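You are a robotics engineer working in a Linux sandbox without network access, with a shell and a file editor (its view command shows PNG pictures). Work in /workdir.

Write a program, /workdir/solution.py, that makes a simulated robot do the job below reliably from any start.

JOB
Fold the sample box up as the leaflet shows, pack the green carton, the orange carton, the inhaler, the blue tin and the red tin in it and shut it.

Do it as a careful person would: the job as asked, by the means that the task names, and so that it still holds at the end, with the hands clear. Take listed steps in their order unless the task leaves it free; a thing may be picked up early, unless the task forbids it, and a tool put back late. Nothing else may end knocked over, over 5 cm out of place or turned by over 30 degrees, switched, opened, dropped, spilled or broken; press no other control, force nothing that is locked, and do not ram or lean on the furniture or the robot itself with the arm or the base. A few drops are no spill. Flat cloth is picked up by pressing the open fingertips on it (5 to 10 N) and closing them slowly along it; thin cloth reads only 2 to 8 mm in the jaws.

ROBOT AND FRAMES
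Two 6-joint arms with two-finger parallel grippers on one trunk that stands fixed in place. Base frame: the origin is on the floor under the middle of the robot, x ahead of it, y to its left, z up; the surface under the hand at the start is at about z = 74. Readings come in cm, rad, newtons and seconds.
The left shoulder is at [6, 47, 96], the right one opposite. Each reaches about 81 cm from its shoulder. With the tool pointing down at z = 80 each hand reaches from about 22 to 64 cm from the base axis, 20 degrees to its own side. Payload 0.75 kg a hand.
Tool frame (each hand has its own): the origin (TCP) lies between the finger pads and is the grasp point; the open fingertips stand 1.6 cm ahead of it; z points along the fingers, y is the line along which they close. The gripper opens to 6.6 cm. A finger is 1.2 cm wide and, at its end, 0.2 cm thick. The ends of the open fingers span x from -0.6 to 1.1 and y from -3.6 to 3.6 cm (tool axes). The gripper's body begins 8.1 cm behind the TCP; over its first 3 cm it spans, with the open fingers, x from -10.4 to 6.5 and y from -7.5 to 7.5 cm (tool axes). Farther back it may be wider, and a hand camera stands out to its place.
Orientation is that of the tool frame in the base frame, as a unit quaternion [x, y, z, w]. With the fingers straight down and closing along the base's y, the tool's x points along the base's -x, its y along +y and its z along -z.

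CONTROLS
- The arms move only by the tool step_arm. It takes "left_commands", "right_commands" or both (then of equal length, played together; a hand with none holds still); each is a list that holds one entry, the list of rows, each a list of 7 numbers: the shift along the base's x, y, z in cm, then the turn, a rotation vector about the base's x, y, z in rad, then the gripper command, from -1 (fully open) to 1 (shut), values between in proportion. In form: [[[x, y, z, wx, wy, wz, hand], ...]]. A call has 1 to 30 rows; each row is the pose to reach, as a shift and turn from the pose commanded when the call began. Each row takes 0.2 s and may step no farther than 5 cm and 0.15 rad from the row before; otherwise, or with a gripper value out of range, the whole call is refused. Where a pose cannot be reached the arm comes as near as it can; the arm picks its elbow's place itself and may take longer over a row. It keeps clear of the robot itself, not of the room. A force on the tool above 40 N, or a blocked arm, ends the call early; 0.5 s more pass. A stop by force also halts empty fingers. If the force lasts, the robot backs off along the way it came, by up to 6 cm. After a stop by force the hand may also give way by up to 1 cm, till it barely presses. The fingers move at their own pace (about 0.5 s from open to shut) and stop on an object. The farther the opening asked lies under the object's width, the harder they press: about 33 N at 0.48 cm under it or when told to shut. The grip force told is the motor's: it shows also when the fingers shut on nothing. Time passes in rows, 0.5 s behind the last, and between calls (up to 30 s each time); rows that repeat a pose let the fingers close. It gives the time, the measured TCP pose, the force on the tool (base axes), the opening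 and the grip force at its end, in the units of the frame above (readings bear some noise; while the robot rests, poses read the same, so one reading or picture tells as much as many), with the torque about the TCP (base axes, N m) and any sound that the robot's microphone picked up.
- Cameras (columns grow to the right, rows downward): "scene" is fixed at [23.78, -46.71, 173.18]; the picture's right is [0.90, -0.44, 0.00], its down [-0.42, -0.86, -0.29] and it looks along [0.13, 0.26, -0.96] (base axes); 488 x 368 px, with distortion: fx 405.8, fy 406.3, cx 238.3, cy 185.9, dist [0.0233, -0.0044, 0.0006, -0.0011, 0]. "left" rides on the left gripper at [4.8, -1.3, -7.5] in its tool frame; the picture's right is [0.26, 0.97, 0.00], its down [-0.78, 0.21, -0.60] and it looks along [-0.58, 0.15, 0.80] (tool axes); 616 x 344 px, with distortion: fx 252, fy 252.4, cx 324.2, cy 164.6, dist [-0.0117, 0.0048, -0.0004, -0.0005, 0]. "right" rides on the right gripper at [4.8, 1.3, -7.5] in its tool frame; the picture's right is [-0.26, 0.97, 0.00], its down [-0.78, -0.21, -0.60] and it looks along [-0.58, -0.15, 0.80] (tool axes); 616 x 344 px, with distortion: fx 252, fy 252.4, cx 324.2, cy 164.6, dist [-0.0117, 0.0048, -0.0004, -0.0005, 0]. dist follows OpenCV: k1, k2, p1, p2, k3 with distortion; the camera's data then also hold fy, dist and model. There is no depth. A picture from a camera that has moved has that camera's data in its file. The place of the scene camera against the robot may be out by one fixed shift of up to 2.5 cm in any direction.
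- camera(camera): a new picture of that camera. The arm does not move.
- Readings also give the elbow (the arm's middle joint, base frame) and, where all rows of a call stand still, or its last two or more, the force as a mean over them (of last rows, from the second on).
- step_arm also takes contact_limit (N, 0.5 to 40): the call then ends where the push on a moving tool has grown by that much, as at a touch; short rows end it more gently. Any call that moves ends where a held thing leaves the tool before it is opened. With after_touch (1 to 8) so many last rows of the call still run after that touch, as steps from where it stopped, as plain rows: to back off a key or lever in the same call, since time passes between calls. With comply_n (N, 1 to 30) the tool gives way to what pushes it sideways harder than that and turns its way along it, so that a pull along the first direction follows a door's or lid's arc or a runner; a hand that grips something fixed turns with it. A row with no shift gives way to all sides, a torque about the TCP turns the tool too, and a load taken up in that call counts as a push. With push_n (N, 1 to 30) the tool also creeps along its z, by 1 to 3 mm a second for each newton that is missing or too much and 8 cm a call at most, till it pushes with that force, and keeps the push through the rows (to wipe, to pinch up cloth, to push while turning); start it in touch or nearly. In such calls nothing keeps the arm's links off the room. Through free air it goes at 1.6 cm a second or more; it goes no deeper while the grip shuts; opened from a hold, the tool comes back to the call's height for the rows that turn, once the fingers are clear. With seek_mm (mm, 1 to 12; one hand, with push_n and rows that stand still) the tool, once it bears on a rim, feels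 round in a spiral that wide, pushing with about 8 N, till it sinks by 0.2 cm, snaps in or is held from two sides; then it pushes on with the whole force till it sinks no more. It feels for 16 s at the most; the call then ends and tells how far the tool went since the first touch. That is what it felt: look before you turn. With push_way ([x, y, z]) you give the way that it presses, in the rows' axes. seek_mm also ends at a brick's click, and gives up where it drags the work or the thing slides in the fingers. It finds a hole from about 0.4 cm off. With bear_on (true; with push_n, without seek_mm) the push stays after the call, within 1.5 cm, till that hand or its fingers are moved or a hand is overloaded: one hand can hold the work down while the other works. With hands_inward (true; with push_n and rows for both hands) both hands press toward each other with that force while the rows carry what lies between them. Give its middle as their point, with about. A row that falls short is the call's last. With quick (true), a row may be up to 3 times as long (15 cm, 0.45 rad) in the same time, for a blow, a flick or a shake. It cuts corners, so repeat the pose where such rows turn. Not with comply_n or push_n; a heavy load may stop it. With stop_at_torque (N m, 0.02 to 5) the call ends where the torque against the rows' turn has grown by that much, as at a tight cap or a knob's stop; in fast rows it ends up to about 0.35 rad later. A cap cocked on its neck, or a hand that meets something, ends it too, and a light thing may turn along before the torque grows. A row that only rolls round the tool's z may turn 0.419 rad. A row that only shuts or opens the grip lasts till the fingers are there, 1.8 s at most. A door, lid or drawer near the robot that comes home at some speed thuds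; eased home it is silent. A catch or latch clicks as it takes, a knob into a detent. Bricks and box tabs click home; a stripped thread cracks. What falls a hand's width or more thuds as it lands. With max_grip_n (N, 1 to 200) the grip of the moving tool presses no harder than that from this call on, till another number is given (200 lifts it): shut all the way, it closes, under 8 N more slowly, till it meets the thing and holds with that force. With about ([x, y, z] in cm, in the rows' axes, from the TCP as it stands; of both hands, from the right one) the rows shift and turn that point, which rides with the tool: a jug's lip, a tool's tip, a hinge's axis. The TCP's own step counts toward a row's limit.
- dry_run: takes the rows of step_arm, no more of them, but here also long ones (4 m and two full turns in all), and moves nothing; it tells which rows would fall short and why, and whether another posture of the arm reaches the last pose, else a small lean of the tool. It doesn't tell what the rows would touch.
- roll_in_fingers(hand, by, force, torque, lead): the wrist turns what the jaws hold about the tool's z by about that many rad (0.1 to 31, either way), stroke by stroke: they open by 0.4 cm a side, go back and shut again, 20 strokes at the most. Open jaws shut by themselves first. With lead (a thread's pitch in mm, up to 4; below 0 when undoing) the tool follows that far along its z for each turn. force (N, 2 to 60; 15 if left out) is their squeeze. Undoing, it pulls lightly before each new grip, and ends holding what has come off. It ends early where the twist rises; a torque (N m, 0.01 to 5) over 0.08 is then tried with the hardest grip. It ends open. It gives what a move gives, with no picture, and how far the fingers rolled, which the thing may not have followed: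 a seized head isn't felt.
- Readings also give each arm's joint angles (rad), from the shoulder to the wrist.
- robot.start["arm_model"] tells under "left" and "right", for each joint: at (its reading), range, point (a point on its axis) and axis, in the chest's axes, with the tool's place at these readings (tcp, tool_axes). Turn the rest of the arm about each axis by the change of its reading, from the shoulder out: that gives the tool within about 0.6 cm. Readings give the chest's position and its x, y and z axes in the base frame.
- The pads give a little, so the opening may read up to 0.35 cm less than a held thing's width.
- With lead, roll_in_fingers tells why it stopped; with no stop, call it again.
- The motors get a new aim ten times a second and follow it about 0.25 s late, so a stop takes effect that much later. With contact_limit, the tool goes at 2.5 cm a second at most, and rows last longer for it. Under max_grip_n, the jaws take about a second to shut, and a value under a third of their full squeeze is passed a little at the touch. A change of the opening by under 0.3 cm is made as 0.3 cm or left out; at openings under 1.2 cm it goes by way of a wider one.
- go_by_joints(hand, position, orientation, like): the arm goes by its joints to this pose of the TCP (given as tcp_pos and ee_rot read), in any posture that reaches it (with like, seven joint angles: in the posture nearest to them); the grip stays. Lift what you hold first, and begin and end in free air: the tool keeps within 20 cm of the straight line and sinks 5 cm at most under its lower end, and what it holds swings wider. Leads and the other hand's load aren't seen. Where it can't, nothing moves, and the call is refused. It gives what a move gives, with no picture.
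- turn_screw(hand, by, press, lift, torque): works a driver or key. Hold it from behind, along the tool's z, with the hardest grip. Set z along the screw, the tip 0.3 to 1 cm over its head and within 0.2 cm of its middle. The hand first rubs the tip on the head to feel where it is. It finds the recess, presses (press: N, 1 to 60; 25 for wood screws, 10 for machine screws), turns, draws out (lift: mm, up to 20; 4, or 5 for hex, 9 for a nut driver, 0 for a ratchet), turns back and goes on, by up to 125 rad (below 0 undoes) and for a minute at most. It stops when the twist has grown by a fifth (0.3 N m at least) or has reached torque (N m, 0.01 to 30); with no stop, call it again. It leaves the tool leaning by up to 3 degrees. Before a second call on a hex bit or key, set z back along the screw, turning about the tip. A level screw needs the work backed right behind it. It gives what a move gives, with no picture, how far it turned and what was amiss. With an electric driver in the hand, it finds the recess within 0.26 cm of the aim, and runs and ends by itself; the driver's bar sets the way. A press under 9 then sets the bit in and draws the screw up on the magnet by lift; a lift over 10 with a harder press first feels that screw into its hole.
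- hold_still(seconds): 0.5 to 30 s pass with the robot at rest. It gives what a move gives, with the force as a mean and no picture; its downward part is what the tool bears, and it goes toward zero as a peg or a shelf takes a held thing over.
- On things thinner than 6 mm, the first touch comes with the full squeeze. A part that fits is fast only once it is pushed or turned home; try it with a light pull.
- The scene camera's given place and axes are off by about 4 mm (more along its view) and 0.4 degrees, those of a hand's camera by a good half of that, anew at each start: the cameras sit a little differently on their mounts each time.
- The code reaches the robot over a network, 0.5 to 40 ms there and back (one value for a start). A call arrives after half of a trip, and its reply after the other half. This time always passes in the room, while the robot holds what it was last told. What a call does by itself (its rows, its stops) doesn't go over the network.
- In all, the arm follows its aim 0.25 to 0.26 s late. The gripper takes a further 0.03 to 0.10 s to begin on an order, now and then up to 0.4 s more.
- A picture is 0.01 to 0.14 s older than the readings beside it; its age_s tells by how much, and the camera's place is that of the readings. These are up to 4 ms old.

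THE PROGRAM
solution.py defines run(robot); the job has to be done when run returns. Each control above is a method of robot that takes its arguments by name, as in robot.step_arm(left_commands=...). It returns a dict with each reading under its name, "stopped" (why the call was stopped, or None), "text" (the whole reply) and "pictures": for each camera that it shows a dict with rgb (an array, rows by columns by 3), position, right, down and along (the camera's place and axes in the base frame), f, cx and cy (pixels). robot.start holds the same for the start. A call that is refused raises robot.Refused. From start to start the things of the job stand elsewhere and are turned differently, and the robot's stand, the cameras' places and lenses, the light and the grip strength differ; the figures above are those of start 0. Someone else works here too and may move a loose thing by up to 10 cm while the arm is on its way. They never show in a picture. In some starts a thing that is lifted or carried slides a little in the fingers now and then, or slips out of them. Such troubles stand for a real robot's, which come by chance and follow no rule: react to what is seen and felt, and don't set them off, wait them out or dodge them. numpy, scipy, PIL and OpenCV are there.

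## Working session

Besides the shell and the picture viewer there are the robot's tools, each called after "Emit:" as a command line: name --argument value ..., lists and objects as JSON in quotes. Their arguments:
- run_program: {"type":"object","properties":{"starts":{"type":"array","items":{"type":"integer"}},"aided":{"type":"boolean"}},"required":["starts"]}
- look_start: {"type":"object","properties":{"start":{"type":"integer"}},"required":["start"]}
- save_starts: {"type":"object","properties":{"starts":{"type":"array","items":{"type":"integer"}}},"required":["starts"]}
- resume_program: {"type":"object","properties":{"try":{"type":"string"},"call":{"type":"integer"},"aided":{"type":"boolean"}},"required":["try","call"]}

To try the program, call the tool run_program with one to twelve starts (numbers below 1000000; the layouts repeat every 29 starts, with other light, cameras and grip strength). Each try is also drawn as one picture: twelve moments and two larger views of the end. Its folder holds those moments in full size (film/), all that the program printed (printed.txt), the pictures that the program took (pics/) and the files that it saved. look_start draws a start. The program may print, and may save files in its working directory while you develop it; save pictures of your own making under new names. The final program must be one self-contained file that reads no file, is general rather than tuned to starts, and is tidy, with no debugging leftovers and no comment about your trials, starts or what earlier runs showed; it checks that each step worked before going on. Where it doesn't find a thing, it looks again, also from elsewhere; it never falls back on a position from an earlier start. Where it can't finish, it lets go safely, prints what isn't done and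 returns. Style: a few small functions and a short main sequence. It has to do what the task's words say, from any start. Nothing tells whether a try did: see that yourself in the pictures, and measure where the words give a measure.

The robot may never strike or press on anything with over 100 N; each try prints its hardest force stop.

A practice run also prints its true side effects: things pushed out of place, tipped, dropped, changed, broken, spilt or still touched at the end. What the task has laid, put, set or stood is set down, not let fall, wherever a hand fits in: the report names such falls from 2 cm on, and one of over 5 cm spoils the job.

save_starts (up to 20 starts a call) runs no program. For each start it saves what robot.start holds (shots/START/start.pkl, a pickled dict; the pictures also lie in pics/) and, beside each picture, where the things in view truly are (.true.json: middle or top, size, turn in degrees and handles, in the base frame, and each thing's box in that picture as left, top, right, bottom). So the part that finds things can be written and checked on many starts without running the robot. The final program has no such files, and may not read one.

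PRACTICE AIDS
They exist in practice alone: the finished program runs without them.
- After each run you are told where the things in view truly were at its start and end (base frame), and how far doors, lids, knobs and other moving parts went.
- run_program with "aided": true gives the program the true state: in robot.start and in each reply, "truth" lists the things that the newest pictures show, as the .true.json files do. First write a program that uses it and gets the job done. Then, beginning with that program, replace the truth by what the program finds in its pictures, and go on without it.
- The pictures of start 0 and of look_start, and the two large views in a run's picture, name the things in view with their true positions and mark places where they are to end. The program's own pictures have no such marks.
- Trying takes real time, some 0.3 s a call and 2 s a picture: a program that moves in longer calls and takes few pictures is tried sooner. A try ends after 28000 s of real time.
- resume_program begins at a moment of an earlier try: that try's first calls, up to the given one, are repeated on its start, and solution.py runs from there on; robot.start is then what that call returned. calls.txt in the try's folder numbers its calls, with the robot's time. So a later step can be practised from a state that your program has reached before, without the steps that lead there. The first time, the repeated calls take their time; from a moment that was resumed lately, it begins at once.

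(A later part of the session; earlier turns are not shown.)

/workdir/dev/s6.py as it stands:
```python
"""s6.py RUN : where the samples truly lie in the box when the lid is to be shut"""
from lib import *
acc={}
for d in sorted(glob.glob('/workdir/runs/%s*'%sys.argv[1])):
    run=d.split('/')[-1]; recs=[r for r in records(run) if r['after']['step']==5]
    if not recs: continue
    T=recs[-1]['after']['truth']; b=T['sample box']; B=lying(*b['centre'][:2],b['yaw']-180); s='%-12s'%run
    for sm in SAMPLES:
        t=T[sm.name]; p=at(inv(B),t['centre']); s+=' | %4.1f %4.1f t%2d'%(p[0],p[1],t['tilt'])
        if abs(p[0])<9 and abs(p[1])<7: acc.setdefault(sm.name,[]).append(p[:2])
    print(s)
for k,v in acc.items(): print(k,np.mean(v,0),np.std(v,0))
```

Emit:
run_program --starts '[49,51,52,53,55,56,57,31,41,42,43,50]' --aided true

```text
start 49: the program ran to its end; ended at 1226 s after 822 calls; force stops 2, the hardest at 40 N; side effects: none; picture: runs/089_start49/film.png
truly, at the start (base frame, cm): sample box middle [29.4, -17.5, 74.1], turned 153.0 degrees; green carton middle [34.6, 11.2, 75.8], turned 87.0 degrees; sample box inside top [29.3, -17.7, 74.3], turned 153.0 degrees; orange carton middle [41.2, 10.8, 75.8], turned 87.0 degrees; inhaler middle [48.0, 10.8, 75.8], turned 87.0 degrees; blue tin middle [54.6, 6.3, 75.8], turned 87.0 degrees; red tin middle [55.0, 13.7, 75.8], turned 87.0 degrees; sample box left side middle [39.8, -22.8, 74.1], turned to -0.0 degrees (shut 90.0, open 0.0); sample box left front ear middle [44.2, -14.1, 74.1], turned to -0.0 degrees (shut 90.0, open 0.0); sample box left back ear middle [35.5, -31.3, 74.1], turned to 0.0 degrees (shut 90.0, open 0.0); sample box front wall middle [33.8, -8.9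, 74.1], turned to -0.0 degrees (shut 90.0, open 0.0); sample box back wall middle [25.1, -26.1, 74.1], turned to -0.0 degrees (shut 90.0, open 0.0); sample box wall top middle [35.0, -6.4, 74.1], turned to -0.0 degrees (shut 90.0, open 0.0); sample box inner wall middle [36.3, -4.0, 74.1], turned to -0.0 degrees (shut 90.0, open 0.0); sample box right side middle [19.0, -12.3, 74.1], turned to -0.0 degrees (shut 90.0, open 0.0); sample box left lid wing middle [30.3, -39.3, 74.1], turned to 0.0 degrees (shut 90.0, open 0.0)
truly, at the end (base frame, cm): sample box right lid wing middle [22.3, -11.5, 77.1], turned to 89.5 degrees (shut 90.0, open 0.0); sample box lid middle [31.0, -11.8, 78.9], turned to 93.6 degrees (shut 90.0, open 0.0); sample box right side middle [21.8, -11.0, 76.6], turned to 89.6 degrees (shut 90.0, open 0.0); sample box wall top middle [31.0, -4.2, 79.1], turned to 84.4 degrees (shut 90.0, open 0.0); sample box lid flap middle [31.0, -5.0, 76.8], turned to 86.1 degrees (shut 90.0, open 0.0); sample box inner wall middle [31.0, -4.6, 76.7], turned to 94.7 degrees (shut 90.0, open 0.0); sample box back wall middle [31.0, -18.3, 76.6], turned to 87.5 degrees (shut 90.0, open 0.0); sample box front wall middle [31.0, -3.9, 76.6], turned to 89.4 degrees (shut 90.0, open 0.0); sample box left side middle [40.2, -11.1, 76.6], turned to 89.6 degrees (shut 90.0, open 0.0); sample board middle [45.4, 10.5, 74.4], turned 87.0 degrees
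truly, parts that move: sample box left side turns from 90 (shut) to 0 (open) degrees: -0 at the start, -0 to 146.6 on the way, 89.6 at the end; sample box left front ear turns from 90 (shut) to 0 (open) degrees: -0 at the start, -25.8 to 122.5 on the way, 89.6 at the end; sample box left back ear turns from 90 (shut) to 0 (open) degrees: 0 at the start, -25.8 to 150.8 on the way, 89.4 at the end; sample box front wall turns from 90 (shut) to 0 (open) degrees: -0 at the start, -4.3 to 93.4 on the way, 89.4 at the end; sample box back wall turns from 90 (shut) to 0 (open) degrees: -0 at the start, -6.9 to 90.5 on the way, 87.5 at the end; sample box wall top turns from 90 (shut) to 0 (open) degrees: -0 at the start, -0 to 145.4 on the way, 84.4 at the end; sample box inner wall turns from 90 (shut) to 0 (open) degrees: -0 at the start, -0.3 to 108.7 on the way, 94.7 at the end; sample box right side turns from 90 (shut) to 0 (open) degrees: -0 at the start, -0 to 146.3 on the way, 89.6 at the end

start 51: the program ran to its end; ended at 1320 s after 897 calls; force stops 8, the hardest at 45 N; side effects: none; picture: runs/089_start51/film.png
truly, at the start (base frame, cm): sample box middle [43.7, -17.2, 74.1], turned 178.0 degrees; green carton middle [51.3, 31.1, 75.8], turned -46.0 degrees; sample box inside top [43.7, -17.4, 74.3], turned 178.0 degrees; orange carton middle [46.5, 26.6, 75.8], turned -46.0 degrees; inhaler middle [41.9, 21.6, 75.8], turned -46.0 degrees; blue tin middle [34.1, 19.9, 75.8], turned -46.0 degrees; red tin middle [39.3, 14.5, 75.8], turned -46.0 degrees; sample box right front ear middle [32.5, -7.0, 74.1], turned to -0.0 degrees (shut 90.0, open 0.0); sample box right side middle [32.1, -16.7, 74.1], turned to 0.0 degrees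 (shut 90.0, open 0.0); sample box front wall middle [44.0, -7.6, 74.1], turned to -0.0 degrees (shut 90.0, open 0.0); sample box wall top middle [44.2, -4.8, 74.1], turned to -0.0 degrees (shut 90.0, open 0.0); sample box inner wall middle [44.3, -2.0, 74.1], turned to 0.0 degrees (shut 90.0, open 0.0); sample box right back ear middle [31.7, -26.3, 74.1], turned to 0.0 degrees (shut 90.0, open 0.0); sample board middle [43.5, 23.7, 74.4], turned -46.0 degrees; sample box back wall middle [43.3, -26.8, 74.1], turned to -0.0 degrees (shut 90.0, open 0.0); sample box left front ear middle [55.6, -7.9, 74.1], turned to -0.0 degrees (shut 90.0, open 0.0)
truly, at the end (base frame, cm): sample box inside top [31.6, -10.2, 74.3], turned 177.0 degrees; sample box right lid wing middle [23.0, -10.1, 77.1], turned to 91.0 degrees (shut 90.0, open 0.0); sample box right side middle [22.5, -9.6, 76.6], turned to 89.4 degrees (shut 90.0, open 0.0); sample box lid middle [31.6, -10.7, 78.9], turned to 93.6 degrees (shut 90.0, open 0.0); sample box wall top middle [32.0, -3.2, 79.1], turned to 86.7 degrees (shut 90.0, open 0.0); sample box lid flap middle [31.9, -4.0, 76.8], turned to 85.6 degrees (shut 90.0, open 0.0); sample box inner wall middle [31.9, -3.5, 76.7], turned to 93.0 degrees (shut 90.0, open 0.0); sample box back wall middle [31.3, -17.3, 76.6], turned to 87.5 degrees (shut 90.0, open 0.0); sample box front wall middle [32.0, -2.8, 76.6], turned to 89.4 degrees (shut 90.0, open 0.0); sample box left side middle [40.8, -10.4, 76.6], turned to 89.8 degrees (shut 90.0, open 0.0); sample board middle [43.5, 23.7, 74.4], turned -46.0 degrees
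truly, parts that move: sample box right front ear turns from 90 (shut) to 0 (open) degrees: -0 at the start, -26.2 to 128.8 on the way, 89.6 at the end; sample box right side turns from 90 (shut) to 0 (open) degrees: 0 at the start, 0 to 146.5 on the way, 89.4 at the end; sample box front wall turns from 90 (shut) to 0 (open) degrees: -0 at the start, -1 to 94.9 on the way, 89.4 at the end; sample box wall top turns from 90 (shut) to 0 (open) degrees: -0 at the start, -0.1 to 140.9 on the way, 86.7 at the end; sample box inner wall turns from 90 (shut) to 0 (open) degrees: 0 at the start, -0.9 to 109.1 on the way, 93 at the end; sample box right back ear turns from 90 (shut) to 0 (open) degrees: 0 at the start, -26.1 to 165.8 on the way, 89.6 at the end; sample box back wall turns from 90 (shut) to 0 (open) degrees: -0 at the start, -3.2 to 90.6 on the way, 87.5 at the end; sample box left front ear turns from 90 (shut) to 0 (open) degrees: -0 at the start, -13.5 to 121.9 on the way, 89.6 at the end

start 52: the program ran to its end; ended at 1265 s after 875 calls; force stops 0; side effects: none; picture: runs/089_start52/film.png
truly, at the start (base frame, cm): sample box middle [45.9, -25.8, 74.1], turned 169.0 degrees; green carton middle [55.4, 21.3, 75.8], turned -13.0 degrees; sample box inside top [45.9, -26.0, 74.3], turned 169.0 degrees; orange carton middle [53.9, 14.9, 75.8], turned -13.0 degrees; inhaler middle [52.8, 8.2, 75.8], turned -13.0 degrees; blue tin middle [47.3, 2.5, 75.8], turned -13.0 degrees; red tin middle [54.5, 0.8, 75.8], turned -13.0 degrees; sample box right front ear middle [36.4, -14.0, 74.1], turned to -0.0 degrees (shut 90.0, open 0.0); sample box right side middle [34.5, -23.5, 74.1], turned to 0.0 degrees (shut 90.0,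 open 0.0); sample box front wall middle [47.8, -16.4, 74.1], turned to -0.0 degrees (shut 90.0, open 0.0); sample box wall top middle [48.3, -13.7, 74.1], turned to -0.0 degrees (shut 90.0, open 0.0); sample box inner wall middle [48.9, -11.0, 74.1], turned to 0.0 degrees (shut 90.0, open 0.0); sample box right back ear middle [32.6, -32.9, 74.1], turned to 0.0 degrees (shut 90.0, open 0.0); sample box back wall middle [44.0, -35.3, 74.1], turned to -0.0 degrees (shut 90.0, open 0.0); sample box left front ear middle [59.2, -18.6, 74.1], turned to -0.0 degrees (shut 90.0, open 0.0); sample box left side middle [57.3, -28.1, 74.1], turned to 0.0 degrees (shut 90.0, open 0.0)
truly, at the end (base frame, cm): sample box middle [30.7, -11.2, 74.1], turned -180.0 degrees; sample box inside top [30.7, -11.3, 74.3], turned -180.0 degrees; sample box right lid wing middle [22.2, -11.6, 77.2], turned to 94.3 degrees (shut 90.0, open 0.0); sample box lid middle [30.7, -11.9, 79.0], turned to 92.9 degrees (shut 90.0, open 0.0); sample box right side middle [21.6, -11.2, 76.6], turned to 89.5 degrees (shut 90.0, open 0.0); sample box wall top middle [30.7, -4.3, 79.1], turned to 86.4 degrees (shut 90.0, open 0.0); sample box right back ear middle [24.3, -18.0, 76.6], turned to 89.4 degrees (shut 90.0, open 0.0); sample box lid flap middle [30.7, -5.1, 77.0], turned to 86.8 degrees (shut 90.0, open 0.0); sample box inner wall middle [30.7, -4.7, 76.7], turned to 92.8 degrees (shut 90.0, open 0.0); sample box front wall middle [30.7, -4.0, 76.6], turned to 89.4 degrees (shut 90.0, open 0.0); sample box back wall middle [30.7, -18.4, 76.6], turned to 87.4 degrees (shut 90.0, open 0.0); sample box left side middle [39.9, -11.1, 76.6], turned to 89.5 degrees (shut 90.0, open 0.0); sample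 board middle [53.0, 10.8, 74.4], turned -13.0 degrees
truly, parts that move: sample box right front ear turns from 90 (shut) to 0 (open) degrees: -0 at the start, -9 to 125.1 on the way, 89.6 at the end; sample box right side turns from 90 (shut) to 0 (open) degrees: 0 at the start, 0 to 138.8 on the way, 89.5 at the end; sample box front wall turns from 90 (shut) to 0 (open) degrees: -0 at the start, -0.6 to 92.4 on the way, 89.4 at the end; sample box wall top turns from 90 (shut) to 0 (open) degrees: -0 at the start, -0 to 145 on the way, 86.4 at the end; sample box inner wall turns from 90 (shut) to 0 (open) degrees: 0 at the start, -1.1 to 107.8 on the way, 92.8 at the end; sample box right back ear turns from 90 (shut) to 0 (open) degrees: 0 at the start, -8.9 to 157.3 on the way, 89.4 at the end; sample box back wall turns from 90 (shut) to 0 (open) degrees: -0 at the start, -1.5 to 90.5 on the way, 87.4 at the end; sample box left front ear turns from 90 (shut) to 0 (open) degrees: -0 at the start, -21.5 to 115.4 on the way, 89.6 at the end

start 53: the program ran to its end; ended at 1431 s after 997 calls; force stops 3, the hardest at 40 N; side effects: none; picture: runs/089_start53/film.png
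truly, at the start (base frame, cm): sample box middle [39.3, -24.9, 74.1], turned 171.0 degrees; green carton middle [55.2, 4.1, 75.8], turned 158.0 degrees; sample box inside top [39.3, -25.1, 74.3], turned 171.0 degrees; orange carton middle [57.6, 10.2, 75.8], turned 158.0 degrees; inhaler middle [59.7, 16.7, 75.8], turned 158.0 degrees; blue tin middle [66.1, 21.5, 75.8], turned 158.0 degrees; red tin middle [59.3, 24.2, 75.8], turned 158.0 degrees; sample box right front ear middle [29.5, -13.4, 74.1], turned to -0.0 degrees (shut 90.0, open 0.0); sample box front wall middle [40.9, -15.4, 74.1], turned to -0.0 degrees (shut 90.0, open 0.0); sample box right side middle [27.8, -23.0, 74.1], turned to 0.0 degrees (shut 90.0, open 0.0); sample box wall top middle [41.3, -12.6, 74.1], turned to -0.0 degrees (shut 90.0, open 0.0); sample box inner wall middle [41.8, -9.9, 74.1], turned to -0.0 degrees (shut 90.0, open 0.0); sample box right back ear middle [26.3, -32.4, 74.1], turned to 0.0 degrees (shut 90.0, open 0.0); sample box back wall middle [37.7, -34.4, 74.1], turned to -0.0 degrees (shut 90.0, open 0.0); sample box left front ear middle [52.4, -17.2, 74.1], turned to -0.0 degrees (shut 90.0, open 0.0); sample box left side middle [50.8, -26.8, 74.1], turned to 0.0 degrees (shut 90.0, open 0.0)
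truly, at the end (base frame, cm): sample box middle [31.9, -10.7, 74.1], turned -179.0 degrees; green carton middle [36.9, -8.0, 75.2], turned 89.0 degrees; sample box inside top [31.9, -10.9, 74.3], turned -179.0 degrees; orange carton middle [31.9, -8.1, 75.2], turned 91.0 degrees; inhaler middle [27.3, -9.1, 75.2], turned 93.0 degrees; blue tin middle [34.5, -14.9, 75.2], turned 125.0 degrees; red tin middle [29.9, -15.7, 75.2], turned 114.0 degrees; sample box lid flap middle [32.3, -26.3, 90.9], turned to 50.9 degrees (shut 90.0, open 0.0); sample box wall top middle [31.7, -3.8, 79.1], turned to 78.8 degrees (shut 90.0, open 0.0); sample box front wall middle [31.7, -3.5, 76.6], turned to 89.5 degrees (shut 90.0, open 0.0); sample box inner wall middle [31.7, -4.2, 76.8], turned to 100.2 degrees (shut 90.0, open 0.0); sample box left side middle [41.1, -10.4, 76.6], turned to 88.8 degrees (shut 90.0, open 0.0); sample box lid middle [32.2, -24.6, 83.0], turned to 32.2 degrees (shut 90.0, open 0.0); sample box left lid wing middle [40.9, -22.8, 84.0], turned to 89.4 degrees (shut 90.0, open 0.0); sample box right side middle [22.7, -10.9, 76.6], turned to 90.4 degrees (shut 90.0, open 0.0); sample box right lid wing middle [23.5, -23.2, 84.0], turned to 89.5 degrees (shut 90.0, open 0.0)
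truly, parts that move: sample box right front ear turns from 90 (shut) to 0 (open) degrees: -0 at the start, -14.8 to 127 on the way, 89.6 at the end; sample box front wall turns from 90 (shut) to 0 (open) degrees: -0 at the start, -1.1 to 93.9 on the way, 89.5 at the end; sample box right side turns from 90 (shut) to 0 (open) degrees: 0 at the start, 0 to 141.7 on the way, 90.4 at the end; sample box wall top turns from 90 (shut) to 0 (open) degrees: -0 at the start, -0.1 to 143 on the way, 78.8 at the end; sample box inner wall turns from 90 (shut) to 0 (open) degrees: -0 at the start, -1 to 120.7 on the way, 100.2 at the end; sample box right back ear turns from 90 (shut) to 0 (open) degrees: 0 at the start, -14.7 to 154.2 on the way, 86.1 at the end; sample box back wall turns from 90 (shut) to 0 (open) degrees: -0 at the start, -1.7 to 85.6 on the way, 34.1 at the end; sample box left front ear turns from 90 (shut) to 0 (open) degrees: -0 at the start, -18.8 to 119.8 on the way, 89.6 at the end

start 55: the program ran to its end; ended at 1318 s after 885 calls; force stops 3, the hardest at 41 N; side effects: none; picture: runs/089_start55/film.png
truly, at the start (base frame, cm): sample box middle [43.6, -22.3, 74.1], turned -169.0 degrees; green carton middle [48.7, 21.5, 75.8], turned -7.0 degrees; sample box inside top [43.7, -22.4, 74.3], turned -169.0 degrees; orange carton middle [47.9, 15.0, 75.8], turned -7.0 degrees; inhaler middle [47.5, 8.2, 75.8], turned -7.0 degrees; blue tin middle [42.5, 2.0, 75.8], turned -7.0 degrees; red tin middle [49.8, 1.0, 75.8], turned -7.0 degrees; sample box right front ear middle [30.4, -14.8, 74.1], turned to -0.0 degrees (shut 90.0, open 0.0); sample box front wall middle [41.9, -12.8, 74.1], turned to -0.0 degrees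 (shut 90.0, open 0.0); sample box wall top middle [41.3, -10.1, 74.1], turned to -0.0 degrees (shut 90.0, open 0.0); sample box inner wall middle [40.8, -7.4, 74.1], turned to 0.0 degrees (shut 90.0, open 0.0); sample box right side middle [32.2, -24.4, 74.1], turned to 0.0 degrees (shut 90.0, open 0.0); sample board middle [47.3, 10.8, 74.4], turned -7.0 degrees; sample box left front ear middle [53.2, -10.5, 74.1], turned to -0.0 degrees (shut 90.0, open 0.0); sample box right back ear middle [34.0, -33.8, 74.1], turned to 0.0 degrees (shut 90.0, open 0.0); sample box back wall middle [45.4, -31.7, 74.1], turned to -0.0 degrees (shut 90.0, open 0.0)
truly, at the end (base frame, cm): sample box inside top [31.4, -10.5, 74.3], turned 180.0 degrees; sample box right lid wing middle [22.8, -10.5, 77.1], turned to 93.1 degrees (shut 90.0, open 0.0); sample box lid middle [31.4, -10.8, 78.9], turned to 90.9 degrees (shut 90.0, open 0.0); sample box right side middle [22.2, -10.3, 76.6], turned to 89.3 degrees (shut 90.0, open 0.0); sample box wall top middle [31.4, -3.5, 79.1], turned to 84.3 degrees (shut 90.0, open 0.0); sample box right back ear middle [25.0, -17.2, 76.6], turned to 89.7 degrees (shut 90.0, open 0.0); sample box lid flap middle [31.4, -4.2, 76.8], turned to 89.3 degrees (shut 90.0, open 0.0); sample box inner wall middle [31.4, -3.9, 76.7], turned to 94.8 degrees (shut 90.0, open 0.0); sample box back wall middle [31.4, -17.5, 76.6], turned to 90.2 degrees (shut 90.0, open 0.0); sample box front wall middle [31.4, -3.1, 76.6], turned to 89.4 degrees (shut 90.0, open 0.0); sample box left lid wing middle [40.1, -10.6, 77.1], turned to 90.0 degrees (shut 90.0, open 0.0); sample box left side middle [40.6, -10.3, 76.6], turned to 89.3 degrees (shut 90.0,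 open 0.0); sample board middle [47.4, 10.8, 74.4], turned -7.0 degrees
truly, parts that move: sample box right front ear turns from 90 (shut) to 0 (open) degrees: -0 at the start, -3.3 to 128.9 on the way, 89.6 at the end; sample box front wall turns from 90 (shut) to 0 (open) degrees: -0 at the start, -2.6 to 94 on the way, 89.4 at the end; sample box wall top turns from 90 (shut) to 0 (open) degrees: -0 at the start, -0.1 to 139.6 on the way, 84.3 at the end; sample box inner wall turns from 90 (shut) to 0 (open) degrees: 0 at the start, -1.3 to 104.8 on the way, 94.8 at the end; sample box right side turns from 90 (shut) to 0 (open) degrees: 0 at the start, 0 to 136.4 on the way, 89.3 at the end; sample box left front ear turns from 90 (shut) to 0 (open) degrees: -0 at the start, -7.7 to 119.1 on the way, 89.6 at the end; sample box right back ear turns from 90 (shut) to 0 (open) degrees: 0 at the start, -3.3 to 158.2 on the way, 89.7 at the end; sample box back wall turns from 90 (shut) to 0 (open) degrees: -0 at the start, -5.5 to 90.5 on the way, 90.2 at the end

start 56: the program ran to its end; ended at 1152 s after 792 calls; force stops 0; side effects: none; picture: runs/089_start56/film.png
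truly, at the start (base frame, cm): sample box middle [35.2, -19.9, 74.1], turned 170.0 degrees; green carton middle [35.3, 15.4, 75.8], turned 71.0 degrees; sample box inside top [35.2, -20.0, 74.3], turned 170.0 degrees; orange carton middle [41.5, 13.2, 75.8], turned 71.0 degrees; inhaler middle [48.1, 11.4, 75.8], turned 71.0 degrees; blue tin middle [53.2, 5.2, 75.8], turned 71.0 degrees; red tin middle [55.6, 12.2, 75.8], turned 71.0 degrees; sample board middle [45.5, 11.8, 74.4], turned 71.0 degrees; sample box right front ear middle [25.6, -8.2, 74.1], turned to -0.0 degrees (shut 90.0, open 0.0); sample box right side middle [23.8, -17.8, 74.1], turned to 0.0 degrees (shut 90.0, open 0.0); sample box inner wall middle [37.9, -5.0, 74.1], turned to 0.0 degrees (shut 90.0, open 0.0); sample box front wall middle [37.0, -10.4, 74.1], turned to -0.0 degrees (shut 90.0, open 0.0); sample box wall top middle [37.5, -7.6, 74.1], turned to -0.0 degrees (shut 90.0, open 0.0); sample box right back ear middle [22.1, -27.2, 74.1], turned to 0.0 degrees (shut 90.0, open 0.0); sample box back wall middle [33.5, -29.3, 74.1], turned to -0.0 degrees (shut 90.0, open 0.0); sample box left front ear middle [48.4, -12.3, 74.1], turned to -0.0 degrees (shut 90.0, open 0.0)
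truly, at the end (base frame, cm): sample box inside top [30.7, -11.0, 74.3], turned 180.0 degrees; sample box right lid wing middle [22.0, -11.3, 77.0], turned to 89.9 degrees (shut 90.0, open 0.0); sample box lid middle [30.7, -11.6, 78.8], turned to 94.5 degrees (shut 90.0, open 0.0); sample box right side middle [21.5, -10.8, 76.6], turned to 89.6 degrees (shut 90.0, open 0.0); sample box wall top middle [30.7, -4.0, 79.1], turned to 86.0 degrees (shut 90.0, open 0.0); sample box back wall middle [30.6, -18.1, 76.6], turned to 87.6 degrees (shut 90.0, open 0.0); sample box lid flap middle [30.7, -4.8, 76.6], turned to 84.9 degrees (shut 90.0, open 0.0); sample box inner wall middle [30.7, -4.4, 76.7], turned to 93.5 degrees (shut 90.0, open 0.0); sample box front wall middle [30.7, -3.7, 76.6], turned to 89.4 degrees (shut 90.0, open 0.0); sample box left side middle [39.8, -10.9, 76.6], turned to 89.6 degrees (shut 90.0, open 0.0); sample board middle [45.5, 11.8, 74.4], turned 71.0 degrees
truly, parts that move: sample box right front ear turns from 90 (shut) to 0 (open) degrees: -0 at the start, -9.7 to 125.4 on the way, 89.6 at the end; sample box right side turns from 90 (shut) to 0 (open) degrees: 0 at the start, 0 to 139.2 on the way, 89.6 at the end; sample box inner wall turns from 90 (shut) to 0 (open) degrees: 0 at the start, -0.8 to 104.1 on the way, 93.5 at the end; sample box front wall turns from 90 (shut) to 0 (open) degrees: -0 at the start, -4.5 to 94.6 on the way, 89.4 at the end; sample box wall top turns from 90 (shut) to 0 (open) degrees: -0 at the start, -0.1 to 133.6 on the way, 86 at the end; sample box right back ear turns from 90 (shut) to 0 (open) degrees: 0 at the start, -9.7 to 155.2 on the way, 89.6 at the end; sample box back wall turns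 from 90 (shut) to 0 (open) degrees: -0 at the start, -1.6 to 90.5 on the way, 87.6 at the end; sample box left front ear turns from 90 (shut) to 0 (open) degrees: -0 at the start, -25 to 118.8 on the way, 89.6 at the end

start 57: the program ran to its end; ended at 1508 s after 1046 calls; force stops 5, the hardest at 40 N; side effects: none; picture: runs/089_start57/film.png
truly, at the start (base frame, cm): sample box middle [29.8, -12.0, 74.1], turned -155.0 degrees; green carton middle [36.1, 17.7, 75.8], turned 138.0 degrees; sample box inside top [29.9, -12.2, 74.3], turned -155.0 degrees; orange carton middle [40.5, 22.7, 75.8], turned 138.0 degrees; inhaler middle [44.7, 28.0, 75.8], turned 138.0 degrees; blue tin middle [52.3, 30.3, 75.8], turned 138.0 degrees; red tin middle [46.8, 35.3, 75.8], turned 138.0 degrees; sample box front wall middle [25.8, -3.3, 74.1], turned to -0.0 degrees (shut 90.0, open 0.0); sample box wall top middle [24.6, -0.7, 74.1], turned to -0.0 degrees (shut 90.0, open 0.0); sample box inner wall middle [23.5, 1.7, 74.1], turned to 0.0 degrees (shut 90.0, open 0.0); sample box left front ear middle [36.3, 1.7, 74.1], turned to -0.0 degrees (shut 90.0, open 0.0); sample box left side middle [40.4, -7.2, 74.1], turned to 0.0 degrees (shut 90.0, open 0.0); sample box right side middle [19.2, -16.9, 74.1], turned to 0.0 degrees (shut 90.0, open 0.0); sample box back wall middle [33.8, -20.8, 74.1], turned to -0.0 degrees (shut 90.0, open 0.0); sample board middle [43.3, 25.8, 74.4], turned 138.0 degrees; sample box left back ear middle [44.3, -15.9, 74.1], turned to 0.0 degrees (shut 90.0, open 0.0)
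truly, at the end (base frame, cm): sample box middle [29.7, -6.5, 74.1], turned 178.0 degrees; green carton middle [34.3, -4.3, 75.2], turned 88.0 degrees; sample box inside top [29.7, -6.7, 74.3], turned 178.0 degrees; orange carton middle [29.9, -4.3, 75.2], turned 88.0 degrees; inhaler middle [25.0, -4.8, 75.2], turned 89.0 degrees; blue tin middle [32.5, -11.3, 75.2], turned 78.0 degrees; red tin middle [27.6, -11.7, 75.2], turned 88.0 degrees; sample box lid flap middle [29.5, -12.4, 92.1], turned to 43.2 degrees (shut 90.0, open 0.0); sample board middle [43.3, 25.8, 74.4], turned 138.0 degrees; sample box lid middle [29.4, -15.4, 84.5], turned to 50.8 degrees (shut 90.0, open 0.0); sample box left lid wing middle [38.1, -13.8, 84.4], turned to 89.8 degrees (shut 90.0, open 0.0); sample box right lid wing middle [20.9, -13.2, 84.4], turned to 95.3 degrees (shut 90.0, open 0.0); sample box back wall middle [29.4, -15.2, 76.1], turned to 51.2 degrees (shut 90.0, open 0.0); sample box wall top middle [29.9, 0.3, 79.1], turned to 82.3 degrees (shut 90.0, open 0.0); sample box left back ear middle [35.9, -13.8, 76.6], turned to 86.3 degrees (shut 90.0, open 0.0); sample box front wall middle [30.0, 0.6, 76.6], turned to 89.5 degrees (shut 90.0, open 0.0)
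truly, parts that move: sample box front wall turns from 90 (shut) to 0 (open) degrees: -0 at the start, -6.4 to 93.7 on the way, 89.5 at the end; sample box wall top turns from 90 (shut) to 0 (open) degrees: -0 at the start, -0 to 143.9 on the way, 82.3 at the end; sample box inner wall turns from 90 (shut) to 0 (open) degrees: 0 at the start, -1.2 to 108.5 on the way, 96.8 at the end; sample box left front ear turns from 90 (shut) to 0 (open) degrees: -0 at the start, -41.5 to 115.9 on the way, 89.6 at the end; sample box left side turns from 90 (shut) to 0 (open) degrees: 0 at the start, 0 to 150.9 on the way, 89 at the end; sample box right side turns from 90 (shut) to 0 (open) degrees: 0 at the start, 0 to 137.4 on the way, 88.9 at the end; sample box back wall turns from 90 (shut) to 0 (open) degrees: -0 at the start, -4.8 to 90.5 on the way, 51.2 at the end; sample box left back ear turns from 90 (shut) to 0 (open) degrees: 0 at the start, -41.5 to 151.8 on the way, 86.3 at the end

start 31: the program ran to its end; ended at 1076 s after 742 calls; force stops 2, the hardest at 46 N; side effects: ws board was pushed out of place; picture: runs/089_start31/film.png
truly, at the start (base frame, cm): sample box middle [36.0, -31.3, 74.1], turned 177.0 degrees; green carton middle [44.7, -4.5, 75.8], turned -159.0 degrees; sample box inside top [36.0, -31.5, 74.3], turned 177.0 degrees; orange carton middle [42.4, 1.7, 75.8], turned -159.0 degrees; inhaler middle [39.6, 7.9, 75.8], turned -159.0 degrees; blue tin middle [41.0, 15.7, 75.8], turned -159.0 degrees; red tin middle [34.1, 13.1, 75.8], turned -159.0 degrees; sample box left back ear middle [47.2, -41.4, 74.1], turned to 0.0 degrees (shut 90.0, open 0.0); sample box left side middle [47.7, -31.8, 74.1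], turned to 0.0 degrees (shut 90.0, open 0.0); sample board middle [40.9, 5.6, 74.4], turned -159.0 degrees; sample box back wall middle [35.6, -40.9, 74.1], turned to -0.0 degrees (shut 90.0, open 0.0); sample box left lid wing middle [45.7, -50.8, 74.1], turned to 0.0 degrees (shut 90.0, open 0.0); sample box left front ear middle [48.1, -22.1, 74.1], turned to -0.0 degrees (shut 90.0, open 0.0); sample box lid middle [35.2, -50.0, 74.1], turned to 0.0 degrees (shut 90.0, open 0.0); sample box leaflet middle [73.8, -35.9, 87.3], turned -104.0 degrees; sample box front wall middle [36.5, -21.7, 74.1], turned to -0.0 degrees (shut 90.0, open 0.0)
truly, at the end (base frame, cm): sample box middle [28.5, -13.6, 74.2], turned -176.0 degrees; green carton middle [42.5, 1.6, 75.8], turned -169.0 degrees; sample box inside top [28.5, -13.8, 74.3], turned -176.0 degrees; orange carton middle [41.1, 8.1, 75.8], turned -169.0 degrees; inhaler middle [39.3, 14.7, 75.8], turned -169.0 degrees; blue tin middle [42.1, 22.2, 75.8], turned -169.0 degrees; red tin middle [34.8, 20.7, 75.8], turned -168.0 degrees; sample box left lid wing middle [38.3, -32.0, 76.0], turned to 99.0 degrees (shut 90.0, open 0.0); sample box wall top middle [28.0, -6.8, 79.1], turned to 82.6 degrees (shut 90.0, open 0.0); sample box lid flap middle [30.4, -39.9, 75.9], turned to 60.7 degrees (shut 90.0, open 0.0); sample box right side middle [19.4, -14.3, 76.6], turned to 88.8 degrees (shut 90.0, open 0.0); sample box inner wall middle [28.1, -7.2, 76.7], turned to 96.5 degrees (shut 90.0, open 0.0); sample box right front ear middle [21.8, -7.3, 76.7], turned to 89.6 degrees (shut 90.0, open 0.0); sample box right back ear middle [22.6, -21.0, 76.7], turned to 87.5 degrees (shut 90.0, open 0.0); sample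 box front wall middle [28.0, -6.5, 76.6], turned to 89.5 degrees (shut 90.0, open 0.0); sample box lid middle [29.9, -32.3, 74.1], turned to -0.0 degrees (shut 90.0, open 0.0)
truly, parts that move: sample box left back ear turns from 90 (shut) to 0 (open) degrees: 0 at the start, -48.6 to 154.8 on the way, 85.4 at the end; sample box left side turns from 90 (shut) to 0 (open) degrees: 0 at the start, 0 to 152.9 on the way, 89.7 at the end; sample box back wall turns from 90 (shut) to 0 (open) degrees: -0 at the start, -5.6 to 4 on the way, -0 at the end; sample box left lid wing turns from 90 (shut) to 0 (open) degrees: 0 at the start, 0 to 171 on the way, 99 at the end; sample box left front ear turns from 90 (shut) to 0 (open) degrees: -0 at the start, -48.6 to 115.3 on the way, 89.6 at the end; sample box lid turns from 90 (shut) to 0 (open) degrees: 0 at the start, -0.7 to 0.5 on the way, -0 at the end; sample box front wall turns from 90 (shut) to 0 (open) degrees: -0 at the start, -6.2 to 92.1 on the way, 89.5 at the end; sample box right lid wing turns from 90 (shut) to 0 (open) degrees: 0 at the start, 0 to 163.9 on the way, 92.9 at the end

start 41: the program ran to its end; ended at 1421 s after 981 calls; force stops 5, the hardest at 43 N; side effects: none; picture: runs/089_start41/film.png
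truly, at the start (base frame, cm): sample box middle [33.2, -6.6, 74.1], turned 165.0 degrees; green carton middle [46.0, 37.3, 75.8], turned -13.0 degrees; sample box inside top [33.2, -6.8, 74.3], turned 165.0 degrees; orange carton middle [44.5, 30.9, 75.8], turned -13.0 degrees; inhaler middle [43.5, 24.2, 75.8], turned -13.0 degrees; blue tin middle [37.9, 18.4, 75.8], turned -13.0 degrees; red tin middle [45.1, 16.8, 75.8], turned -13.0 degrees; sample box right side middle [22.0, -3.7, 74.1], turned to 0.0 degrees (shut 90.0, open 0.0); sample board middle [43.6, 26.8, 74.4], turned -13.0 degrees; sample box front wall middle [35.7, 2.7, 74.1], turned to -0.0 degrees (shut 90.0, open 0.0); sample box right front ear middle [24.5, 5.7, 74.1], turned to -0.0 degrees (shut 90.0, open 0.0); sample box wall top middle [36.4, 5.4, 74.1], turned to -0.0 degrees (shut 90.0, open 0.0); sample box right back ear middle [19.6, -13.0, 74.1], turned to 0.0 degrees (shut 90.0, open 0.0); sample box back wall middle [30.8, -15.9, 74.1], turned to -0.0 degrees (shut 90.0, open 0.0); sample box inner wall middle [37.0, 8.1, 74.1], turned to 0.0 degrees (shut 90.0, open 0.0); sample box left side middle [44.5, -9.5, 74.1], turned to 0.0 degrees (shut 90.0, open 0.0)
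truly, at the end (base frame, cm): sample box middle [29.7, -5.1, 74.2], turned -180.0 degrees; green carton middle [34.2, -3.1, 75.2], turned -92.0 degrees; sample box inside top [29.7, -5.3, 74.3], turned -180.0 degrees; orange carton middle [29.8, -3.6, 75.2], turned -90.0 degrees; inhaler middle [25.0, -3.9, 75.2], turned 89.0 degrees; blue tin middle [32.2, -10.0, 75.2], turned -59.0 degrees; red tin middle [27.5, -10.3, 75.2], turned -48.0 degrees; sample box lid flap middle [29.7, -12.3, 92.2], turned to 51.2 degrees (shut 90.0, open 0.0); sample board middle [43.6, 26.8, 74.4], turned -13.0 degrees; sample box lid middle [29.8, -14.7, 84.6], turned to 45.7 degrees (shut 90.0, open 0.0); sample box left lid wing middle [38.5, -12.8, 84.7], turned to 89.7 degrees (shut 90.0, open 0.0); sample box right lid wing middle [21.1, -12.9, 84.7], turned to 90.2 degrees (shut 90.0, open 0.0); sample box wall top middle [29.6, 1.7, 79.0], turned to 95.0 degrees (shut 90.0, open 0.0); sample box back wall middle [29.8, -13.9, 76.1], turned to 50.4 degrees (shut 90.0, open 0.0); sample box front wall middle [29.6, 2.0, 76.6], turned to 89.4 degrees (shut 90.0, open 0.0); sample box inner wall middle [29.6, 1.3, 76.6], turned to 84.2 degrees (shut 90.0, open 0.0)
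truly, parts that move: sample box right side turns from 90 (shut) to 0 (open) degrees: 0 at the start, 0 to 139 on the way, 89.8 at the end; sample box front wall turns from 90 (shut) to 0 (open) degrees: -0 at the start, -5.7 to 93.8 on the way, 89.4 at the end; sample box right front ear turns from 90 (shut) to 0 (open) degrees: -0 at the start, -11.5 to 129.8 on the way, 89.6 at the end; sample box wall top turns from 90 (shut) to 0 (open) degrees: -0 at the start, -0 to 148.6 on the way, 95 at the end; sample box right back ear turns from 90 (shut) to 0 (open) degrees: 0 at the start, -11.4 to 157.1 on the way, 87.9 at the end; sample box back wall turns from 90 (shut) to 0 (open) degrees: -0 at the start, -1.5 to 90.5 on the way, 50.4 at the end; sample box inner wall turns from 90 (shut) to 0 (open) degrees: 0 at the start, -1.2 to 108.7 on the way, 84.2 at the end; sample box left side turns from 90 (shut) to 0 (open) degrees: 0 at the start, 0 to 141.2 on the way, 89.8 at the end

start 42: the program ran to its end; ended at 1239 s after 841 calls; force stops 2, the hardest at 42 N; side effects: none; picture: runs/089_start42/film.png
truly, at the start (base frame, cm): sample box middle [32.0, -14.3, 74.1], turned -158.0 degrees; green carton middle [32.5, 17.4, 75.8], turned 128.0 degrees; sample box inside top [32.1, -14.5, 74.3], turned -158.0 degrees; orange carton middle [37.7, 21.5, 75.8], turned 128.0 degrees; inhaler middle [42.8, 26.1, 75.8], turned 128.0 degrees; blue tin middle [50.7, 27.0, 75.8], turned 128.0 degrees; red tin middle [46.1, 32.8, 75.8], turned 128.0 degrees; sample box left front ear middle [39.2, -1.0, 74.1], turned to -0.0 degrees (shut 90.0, open 0.0); sample box front wall middle [28.5, -5.4, 74.1], turned to -0.0 degrees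 (shut 90.0, open 0.0); sample box wall top middle [27.5, -2.8, 74.1], turned to -0.0 degrees (shut 90.0, open 0.0); sample box inner wall middle [26.5, -0.2, 74.1], turned to 0.0 degrees (shut 90.0, open 0.0); sample box left side middle [42.8, -10.1, 74.1], turned to 0.0 degrees (shut 90.0, open 0.0); sample box right front ear middle [17.7, -9.5, 74.1], turned to -0.0 degrees (shut 90.0, open 0.0); sample box left back ear middle [46.3, -19.0, 74.1], turned to 0.0 degrees (shut 90.0, open 0.0); sample box back wall middle [35.6, -23.3, 74.1], turned to -0.0 degrees (shut 90.0, open 0.0); sample box right side middle [21.2, -18.6, 74.1], turned to 0.0 degrees (shut 90.0, open 0.0)
truly, at the end (base frame, cm): sample box right lid wing middle [21.6, -12.1, 77.0], turned to 92.1 degrees (shut 90.0, open 0.0); sample box lid middle [30.2, -12.4, 78.9], turned to 94.0 degrees (shut 90.0, open 0.0); sample box right side middle [21.1, -11.7, 76.6], turned to 89.5 degrees (shut 90.0, open 0.0); sample box wall top middle [30.3, -4.9, 79.1], turned to 84.9 degrees (shut 90.0, open 0.0); sample box lid flap middle [30.3, -5.7, 76.7], turned to 85.3 degrees (shut 90.0, open 0.0); sample box inner wall middle [30.3, -5.3, 76.7], turned to 94.6 degrees (shut 90.0, open 0.0); sample box back wall middle [30.2, -19.0, 76.6], turned to 87.5 degrees (shut 90.0, open 0.0); sample box front wall middle [30.3, -4.6, 76.6], turned to 89.5 degrees (shut 90.0, open 0.0); sample board middle [41.0, 24.1, 74.4], turned 128.0 degrees; sample box left side middle [39.4, -11.8, 76.6], turned to 89.5 degrees (shut 90.0, open 0.0); sample box leaflet middle [61.3, -17.7, 87.3], turned -85.0 degrees
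truly, parts that move: sample box left front ear turns from 90 (shut) to 0 (open) degrees: -0 at the start, -11.7 to 136.2 on the way, 89.6 at the end; sample box front wall turns from 90 (shut) to 0 (open) degrees: -0 at the start, -7.5 to 100 on the way, 89.5 at the end; sample box wall top turns from 90 (shut) to 0 (open) degrees: -0 at the start, -0 to 142.9 on the way, 84.9 at the end; sample box inner wall turns from 90 (shut) to 0 (open) degrees: 0 at the start, -1.3 to 108.3 on the way, 94.6 at the end; sample box left side turns from 90 (shut) to 0 (open) degrees: 0 at the start, 0 to 140 on the way, 89.5 at the end; sample box right front ear turns from 90 (shut) to 0 (open) degrees: -0 at the start, -3.5 to 141.1 on the way, 89.6 at the end; sample box left back ear turns from 90 (shut) to 0 (open) degrees: 0 at the start, -12 to 149.3 on the way, 89.7 at the end; sample box back wall turns from 90 (shut) to 0 (open) degrees: -0 at the start, -2.8 to 90.5 on the way, 87.5 at the end

start 43: the program ran to its end; ended at 237 s after 184 calls; force stops 0; side effects: none; picture: runs/089_start43/film.png
truly, at the start (base frame, cm): sample box middle [27.2, -24.1, 74.1], turned 171.0 degrees; green carton middle [54.6, 20.3, 75.8], turned -65.0 degrees; orange carton middle [48.6, 17.6, 75.8], turned -65.0 degrees; inhaler middle [42.6, 14.4, 75.8], turned -65.0 degrees; blue tin middle [34.7, 15.3, 75.8], turned -65.0 degrees; red tin middle [37.8, 8.6, 75.8], turned -65.0 degrees; sample box inner wall middle [29.7, -9.1, 74.1], turned to 0.0 degrees (shut 90.0, open 0.0); sample box wall top middle [29.2, -11.8, 74.1], turned to -0.0 degrees (shut 90.0, open 0.0); sample box front wall middle [28.8, -14.6, 74.1], turned to -0.0 degrees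 (shut 90.0, open 0.0); sample box left front ear middle [40.3, -16.3, 74.1], turned to -0.0 degrees (shut 90.0, open 0.0); sample board middle [44.8, 15.8, 74.4], turned -65.0 degrees; sample box left side middle [38.7, -25.9, 74.1], turned to 0.0 degrees (shut 90.0, open 0.0); sample box right front ear middle [17.4, -12.6, 74.1], turned to -0.0 degrees (shut 90.0, open 0.0); sample box back wall middle [25.7, -33.6, 74.1], turned to -0.0 degrees (shut 90.0, open 0.0); sample box left back ear middle [37.2, -35.4, 74.1], turned to 0.0 degrees (shut 90.0, open 0.0); sample box leaflet middle [58.8, -31.2, 87.3], turned -81.0 degrees
truly, at the end (base frame, cm): sample box middle [32.4, -32.5, 74.2], turned 161.0 degrees; green carton middle [54.6, 20.3, 75.8], turned -65.0 degrees; sample box inside top [32.4, -32.6, 74.3], turned 161.0 degrees; orange carton middle [48.6, 17.6, 75.8], turned -65.0 degrees; inhaler middle [42.6, 14.4, 75.8], turned -65.0 degrees; blue tin middle [34.7, 15.3, 75.8], turned -65.0 degrees; red tin middle [37.8, 8.6, 75.8], turned -65.0 degrees; sample box right side middle [21.4, -28.7, 74.2], turned to 0.3 degrees (shut 90.0, open 0.0); sample box right front ear middle [24.6, -19.5, 74.2], turned to 0.2 degrees (shut 90.0, open 0.0); sample box front wall middle [35.6, -23.4, 74.2], turned to 0.1 degrees (shut 90.0, open 0.0); sample box wall top middle [36.5, -20.8, 74.2], turned to 0.0 degrees (shut 90.0, open 0.0); sample box back wall middle [29.3, -41.6, 74.2], turned to -0.1 degrees (shut 90.0, open 0.0); sample box inner wall middle [37.4, -18.2, 74.2], turned to 0.0 degrees (shut 90.0, open 0.0); sample box left side middle [41.3, -35.6, 76.6], turned to 84.3 degrees (shut 90.0, open 0.0); sample box left front ear middle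 [45.0, -26.6, 76.5], turned to -12.0 degrees (shut 90.0, open 0.0); sample box left back ear middle [38.7, -44.7, 76.5], turned to -12.0 degrees (shut 90.0, open 0.0)
truly, parts that move: sample box inner wall turns from 90 (shut) to 0 (open) degrees: 0 at the start, 0 to 0 on the way, 0 at the end; sample box wall top turns from 90 (shut) to 0 (open) degrees: -0 at the start, -0 to -0 on the way, 0 at the end; sample box front wall turns from 90 (shut) to 0 (open) degrees: -0 at the start, -0 to 0.2 on the way, 0.1 at the end; sample box left front ear turns from 90 (shut) to 0 (open) degrees: -0 at the start, -32.5 to -0 on the way, -12 at the end; sample box left side turns from 90 (shut) to 0 (open) degrees: 0 at the start, 0 to 147.9 on the way, 84.3 at the end; sample box right front ear turns from 90 (shut) to 0 (open) degrees: -0 at the start, -0 to 0.2 on the way, 0.2 at the end; sample box back wall turns from 90 (shut) to 0 (open) degrees: -0 at the start, -0.4 to 0.1 on the way, -0.1 at the end; sample box left back ear turns from 90 (shut) to 0 (open) degrees: 0 at the start, -32.4 to 0 on the way, -12 at the end

start 50: the program ran to its end; ended at 338 s after 221 calls; force stops 3, the hardest at 42 N; side effects: ws box is still touched; picture: runs/089_start50/film.png
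truly, at the start (base frame, cm): sample box middle [36.7, -21.5, 74.1], turned 178.0 degrees; green carton middle [64.5, 11.3, 75.8], turned -127.0 degrees; sample box inside top [36.7, -21.7, 74.3], turned 178.0 degrees; orange carton middle [59.2, 15.2, 75.8], turned -127.0 degrees; inhaler middle [53.5, 18.9, 75.8], turned -127.0 degrees; blue tin middle [50.5, 26.3, 75.8], turned -127.0 degrees; red tin middle [46.1, 20.4, 75.8], turned -127.0 degrees; sample box wall top middle [37.1, -9.1, 74.1], turned to -0.0 degrees (shut 90.0, open 0.0); sample box front wall middle [37.0, -11.9, 74.1], turned to -0.0 degrees (shut 90.0, open 0.0); sample box inner wall middle [37.2, -6.3, 74.1], turned to -0.0 degrees (shut 90.0, open 0.0); sample box right front ear middle [25.4, -11.4, 74.1], turned to -0.0 degrees (shut 90.0, open 0.0); sample box left front ear middle [48.6, -12.1, 74.1], turned to -0.0 degrees (shut 90.0, open 0.0); sample box left side middle [48.4, -21.8, 74.1], turned to 0.0 degrees (shut 90.0, open 0.0); sample box back wall middle [36.5, -31.1, 74.1], turned to -0.0 degrees (shut 90.0, open 0.0); sample box right back ear middle [24.9, -30.7, 74.1], turned to 0.0 degrees (shut 90.0, open 0.0); sample board middle [55.8, 17.7, 74.4], turned -127.0 degrees
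truly, at the end (base frame, cm): sample box middle [37.5, -54.2, 103.8], turned 176.0 degrees; green carton middle [64.5, 11.3, 75.8], turned -127.0 degrees; sample box inside top [37.4, -54.3, 103.9], turned 176.0 degrees; orange carton middle [59.2, 15.2, 75.8], turned -127.0 degrees; inhaler middle [53.5, 18.9, 75.8], turned -127.0 degrees; blue tin middle [50.5, 26.3, 75.8], turned -127.0 degrees; red tin middle [46.1, 20.4, 75.8], turned -127.0 degrees; sample box right side middle [31.2, -53.7, 96.1], turned to 78.3 degrees (shut 90.0, open 0.0); sample box right back ear middle [30.3, -63.2, 96.2], turned to 0.0 degrees (shut 90.0, open 0.0); sample box right front ear middle [32.2, -44.0, 95.9], turned to -0.2 degrees (shut 90.0, open 0.0); sample box back wall middle [36.6, -63.8, 103.9], turned to -2.3 degrees (shut 90.0, open 0.0); sample box front wall middle [38.5, -44.6, 103.7], turned to 0.6 degrees (shut 90.0, open 0.0); sample box wall top middle [38.7, -41.8, 103.6], turned to -0.1 degrees (shut 90.0, open 0.0); sample box left side middle [39.4, -54.2, 113.4], turned to 82.4 degrees (shut 90.0, open 0.0); sample box inner wall middle [39.0, -39.1, 103.6], turned to -0.1 degrees (shut 90.0, open 0.0); sample box left front ear middle [40.6, -44.6, 113.6], turned to -7.7 degrees (shut 90.0, open 0.0)
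truly, parts that move: sample box wall top turns from 90 (shut) to 0 (open) degrees: -0 at the start, -0.1 to -0 on the way, -0.1 at the end; sample box front wall turns from 90 (shut) to 0 (open) degrees: -0 at the start, -0 to 0.6 on the way, 0.6 at the end; sample box inner wall turns from 90 (shut) to 0 (open) degrees: -0 at the start, -0.1 to -0 on the way, -0.1 at the end; sample box right front ear turns from 90 (shut) to 0 (open) degrees: -0 at the start, -12.4 to 0.2 on the way, -0.2 at the end; sample box left front ear turns from 90 (shut) to 0 (open) degrees: -0 at the start, -24.5 to -0 on the way, -7.7 at the end; sample box left side turns from 90 (shut) to 0 (open) degrees: 0 at the start, 0 to 145.1 on the way, 82.4 at the end; sample box back wall turns from 90 (shut) to 0 (open) degrees: -0 at the start, -2.4 to 0.2 on the way, -2.3 at the end; sample box right back ear turns from 90 (shut) to 0 (open) degrees: 0 at the start, -12.4 to 0.1 on the way, 0 at the end
```

```bash
cd /workdir; for d in runs/089_*; do echo "$d $(grep -c '!' $d/log.txt) $(grep 'DONE\|STOPPED\|CRASH' $d/log.txt | cut -c1-150)"; done; cd dev; python s6.py 089
```

```text
runs/089_start31 18 STOPPED the back wall does not stand 1072 File "solution.py", line 25, in need
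runs/089_start41 14 STOPPED the lid does not stay shut 1420 File "solution.py", line 25, in need
runs/089_start42 11 DONE 1239
runs/089_start43 16 STOPPED the near side does not stand 237 File "solution.py", line 25, in need
runs/089_start49 15 DONE 1226
runs/089_start50 5 STOPPED the box cannot be made out 338 File "solution.py", line 902, in look
runs/089_start51 19 DONE 1320
runs/089_start52 8 DONE 1265
runs/089_start53 15 STOPPED not all of the samples lie in the box 1431 File "solution.py", line 25, in need
runs/089_start55 10 DONE 1318
runs/089_start56 3 DONE 1152
runs/089_start57 13 STOPPED the lid does not stay shut 1508 File "solution.py", line 25, in need
089_start41  |  4.5  2.0 t 0 |  0.1  1.6 t 0 | -4.7  1.4 t 0 |  2.4 -4.5 t 0 | -2.2 -4.7 t 0
089_start42  |  4.5  2.2 t 0 | -0.1  1.9 t 0 | -4.7  1.3 t 0 |  2.6 -4.5 t 0 | -2.2 -5.0 t 0
089_start49  |  4.6  1.9 t 0 |  0.0  1.8 t 0 | -4.6  1.3 t 0 |  2.4 -4.3 t 0 | -2.2 -5.3 t 0
089_start51  |  4.3  1.8 t 0 | -0.0  2.5 t 0 | -4.7  1.3 t 0 |  3.2 -4.5 t 0 | -1.9 -4.5 t 0
089_start52  |  4.6  1.9 t 0 |  0.1  1.9 t 0 | -4.6  0.5 t 0 |  2.7 -5.0 t 0 | -2.0 -4.8 t 0
089_start53  |  5.0  2.6 t 0 |  0.0  2.6 t 0 | -4.6  1.7 t 0 |  2.5 -4.2 t 0 | -2.1 -5.0 t 0
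089_start55  |  4.6  1.7 t 0 |  0.2  2.1 t 0 | -4.7  0.9 t 0 |  2.6 -3.9 t 0 | -1.9 -4.3 t 0
089_start56  |  4.4  2.2 t 0 |  0.0  1.8 t 0 | -4.5  1.2 t 0 |  2.4 -4.0 t 0 | -2.3 -4.7 t 0
089_start57  |  4.5  2.3 t 0 |  0.2  2.1 t 0 | -4.7  1.4 t 0 |  2.9 -4.5 t 0 | -2.0 -4.8 t 0
green carton [4.55 2.06] [0.2  0.26]
orange carton [0.05 2.03] [0.1  0.31]
inhaler [-4.64  1.22] [0.07 0.32]
blue tin [ 2.63 -4.37] [0.26 0.29]
red tin [-2.09 -4.8 ] [0.14 0.28]
```

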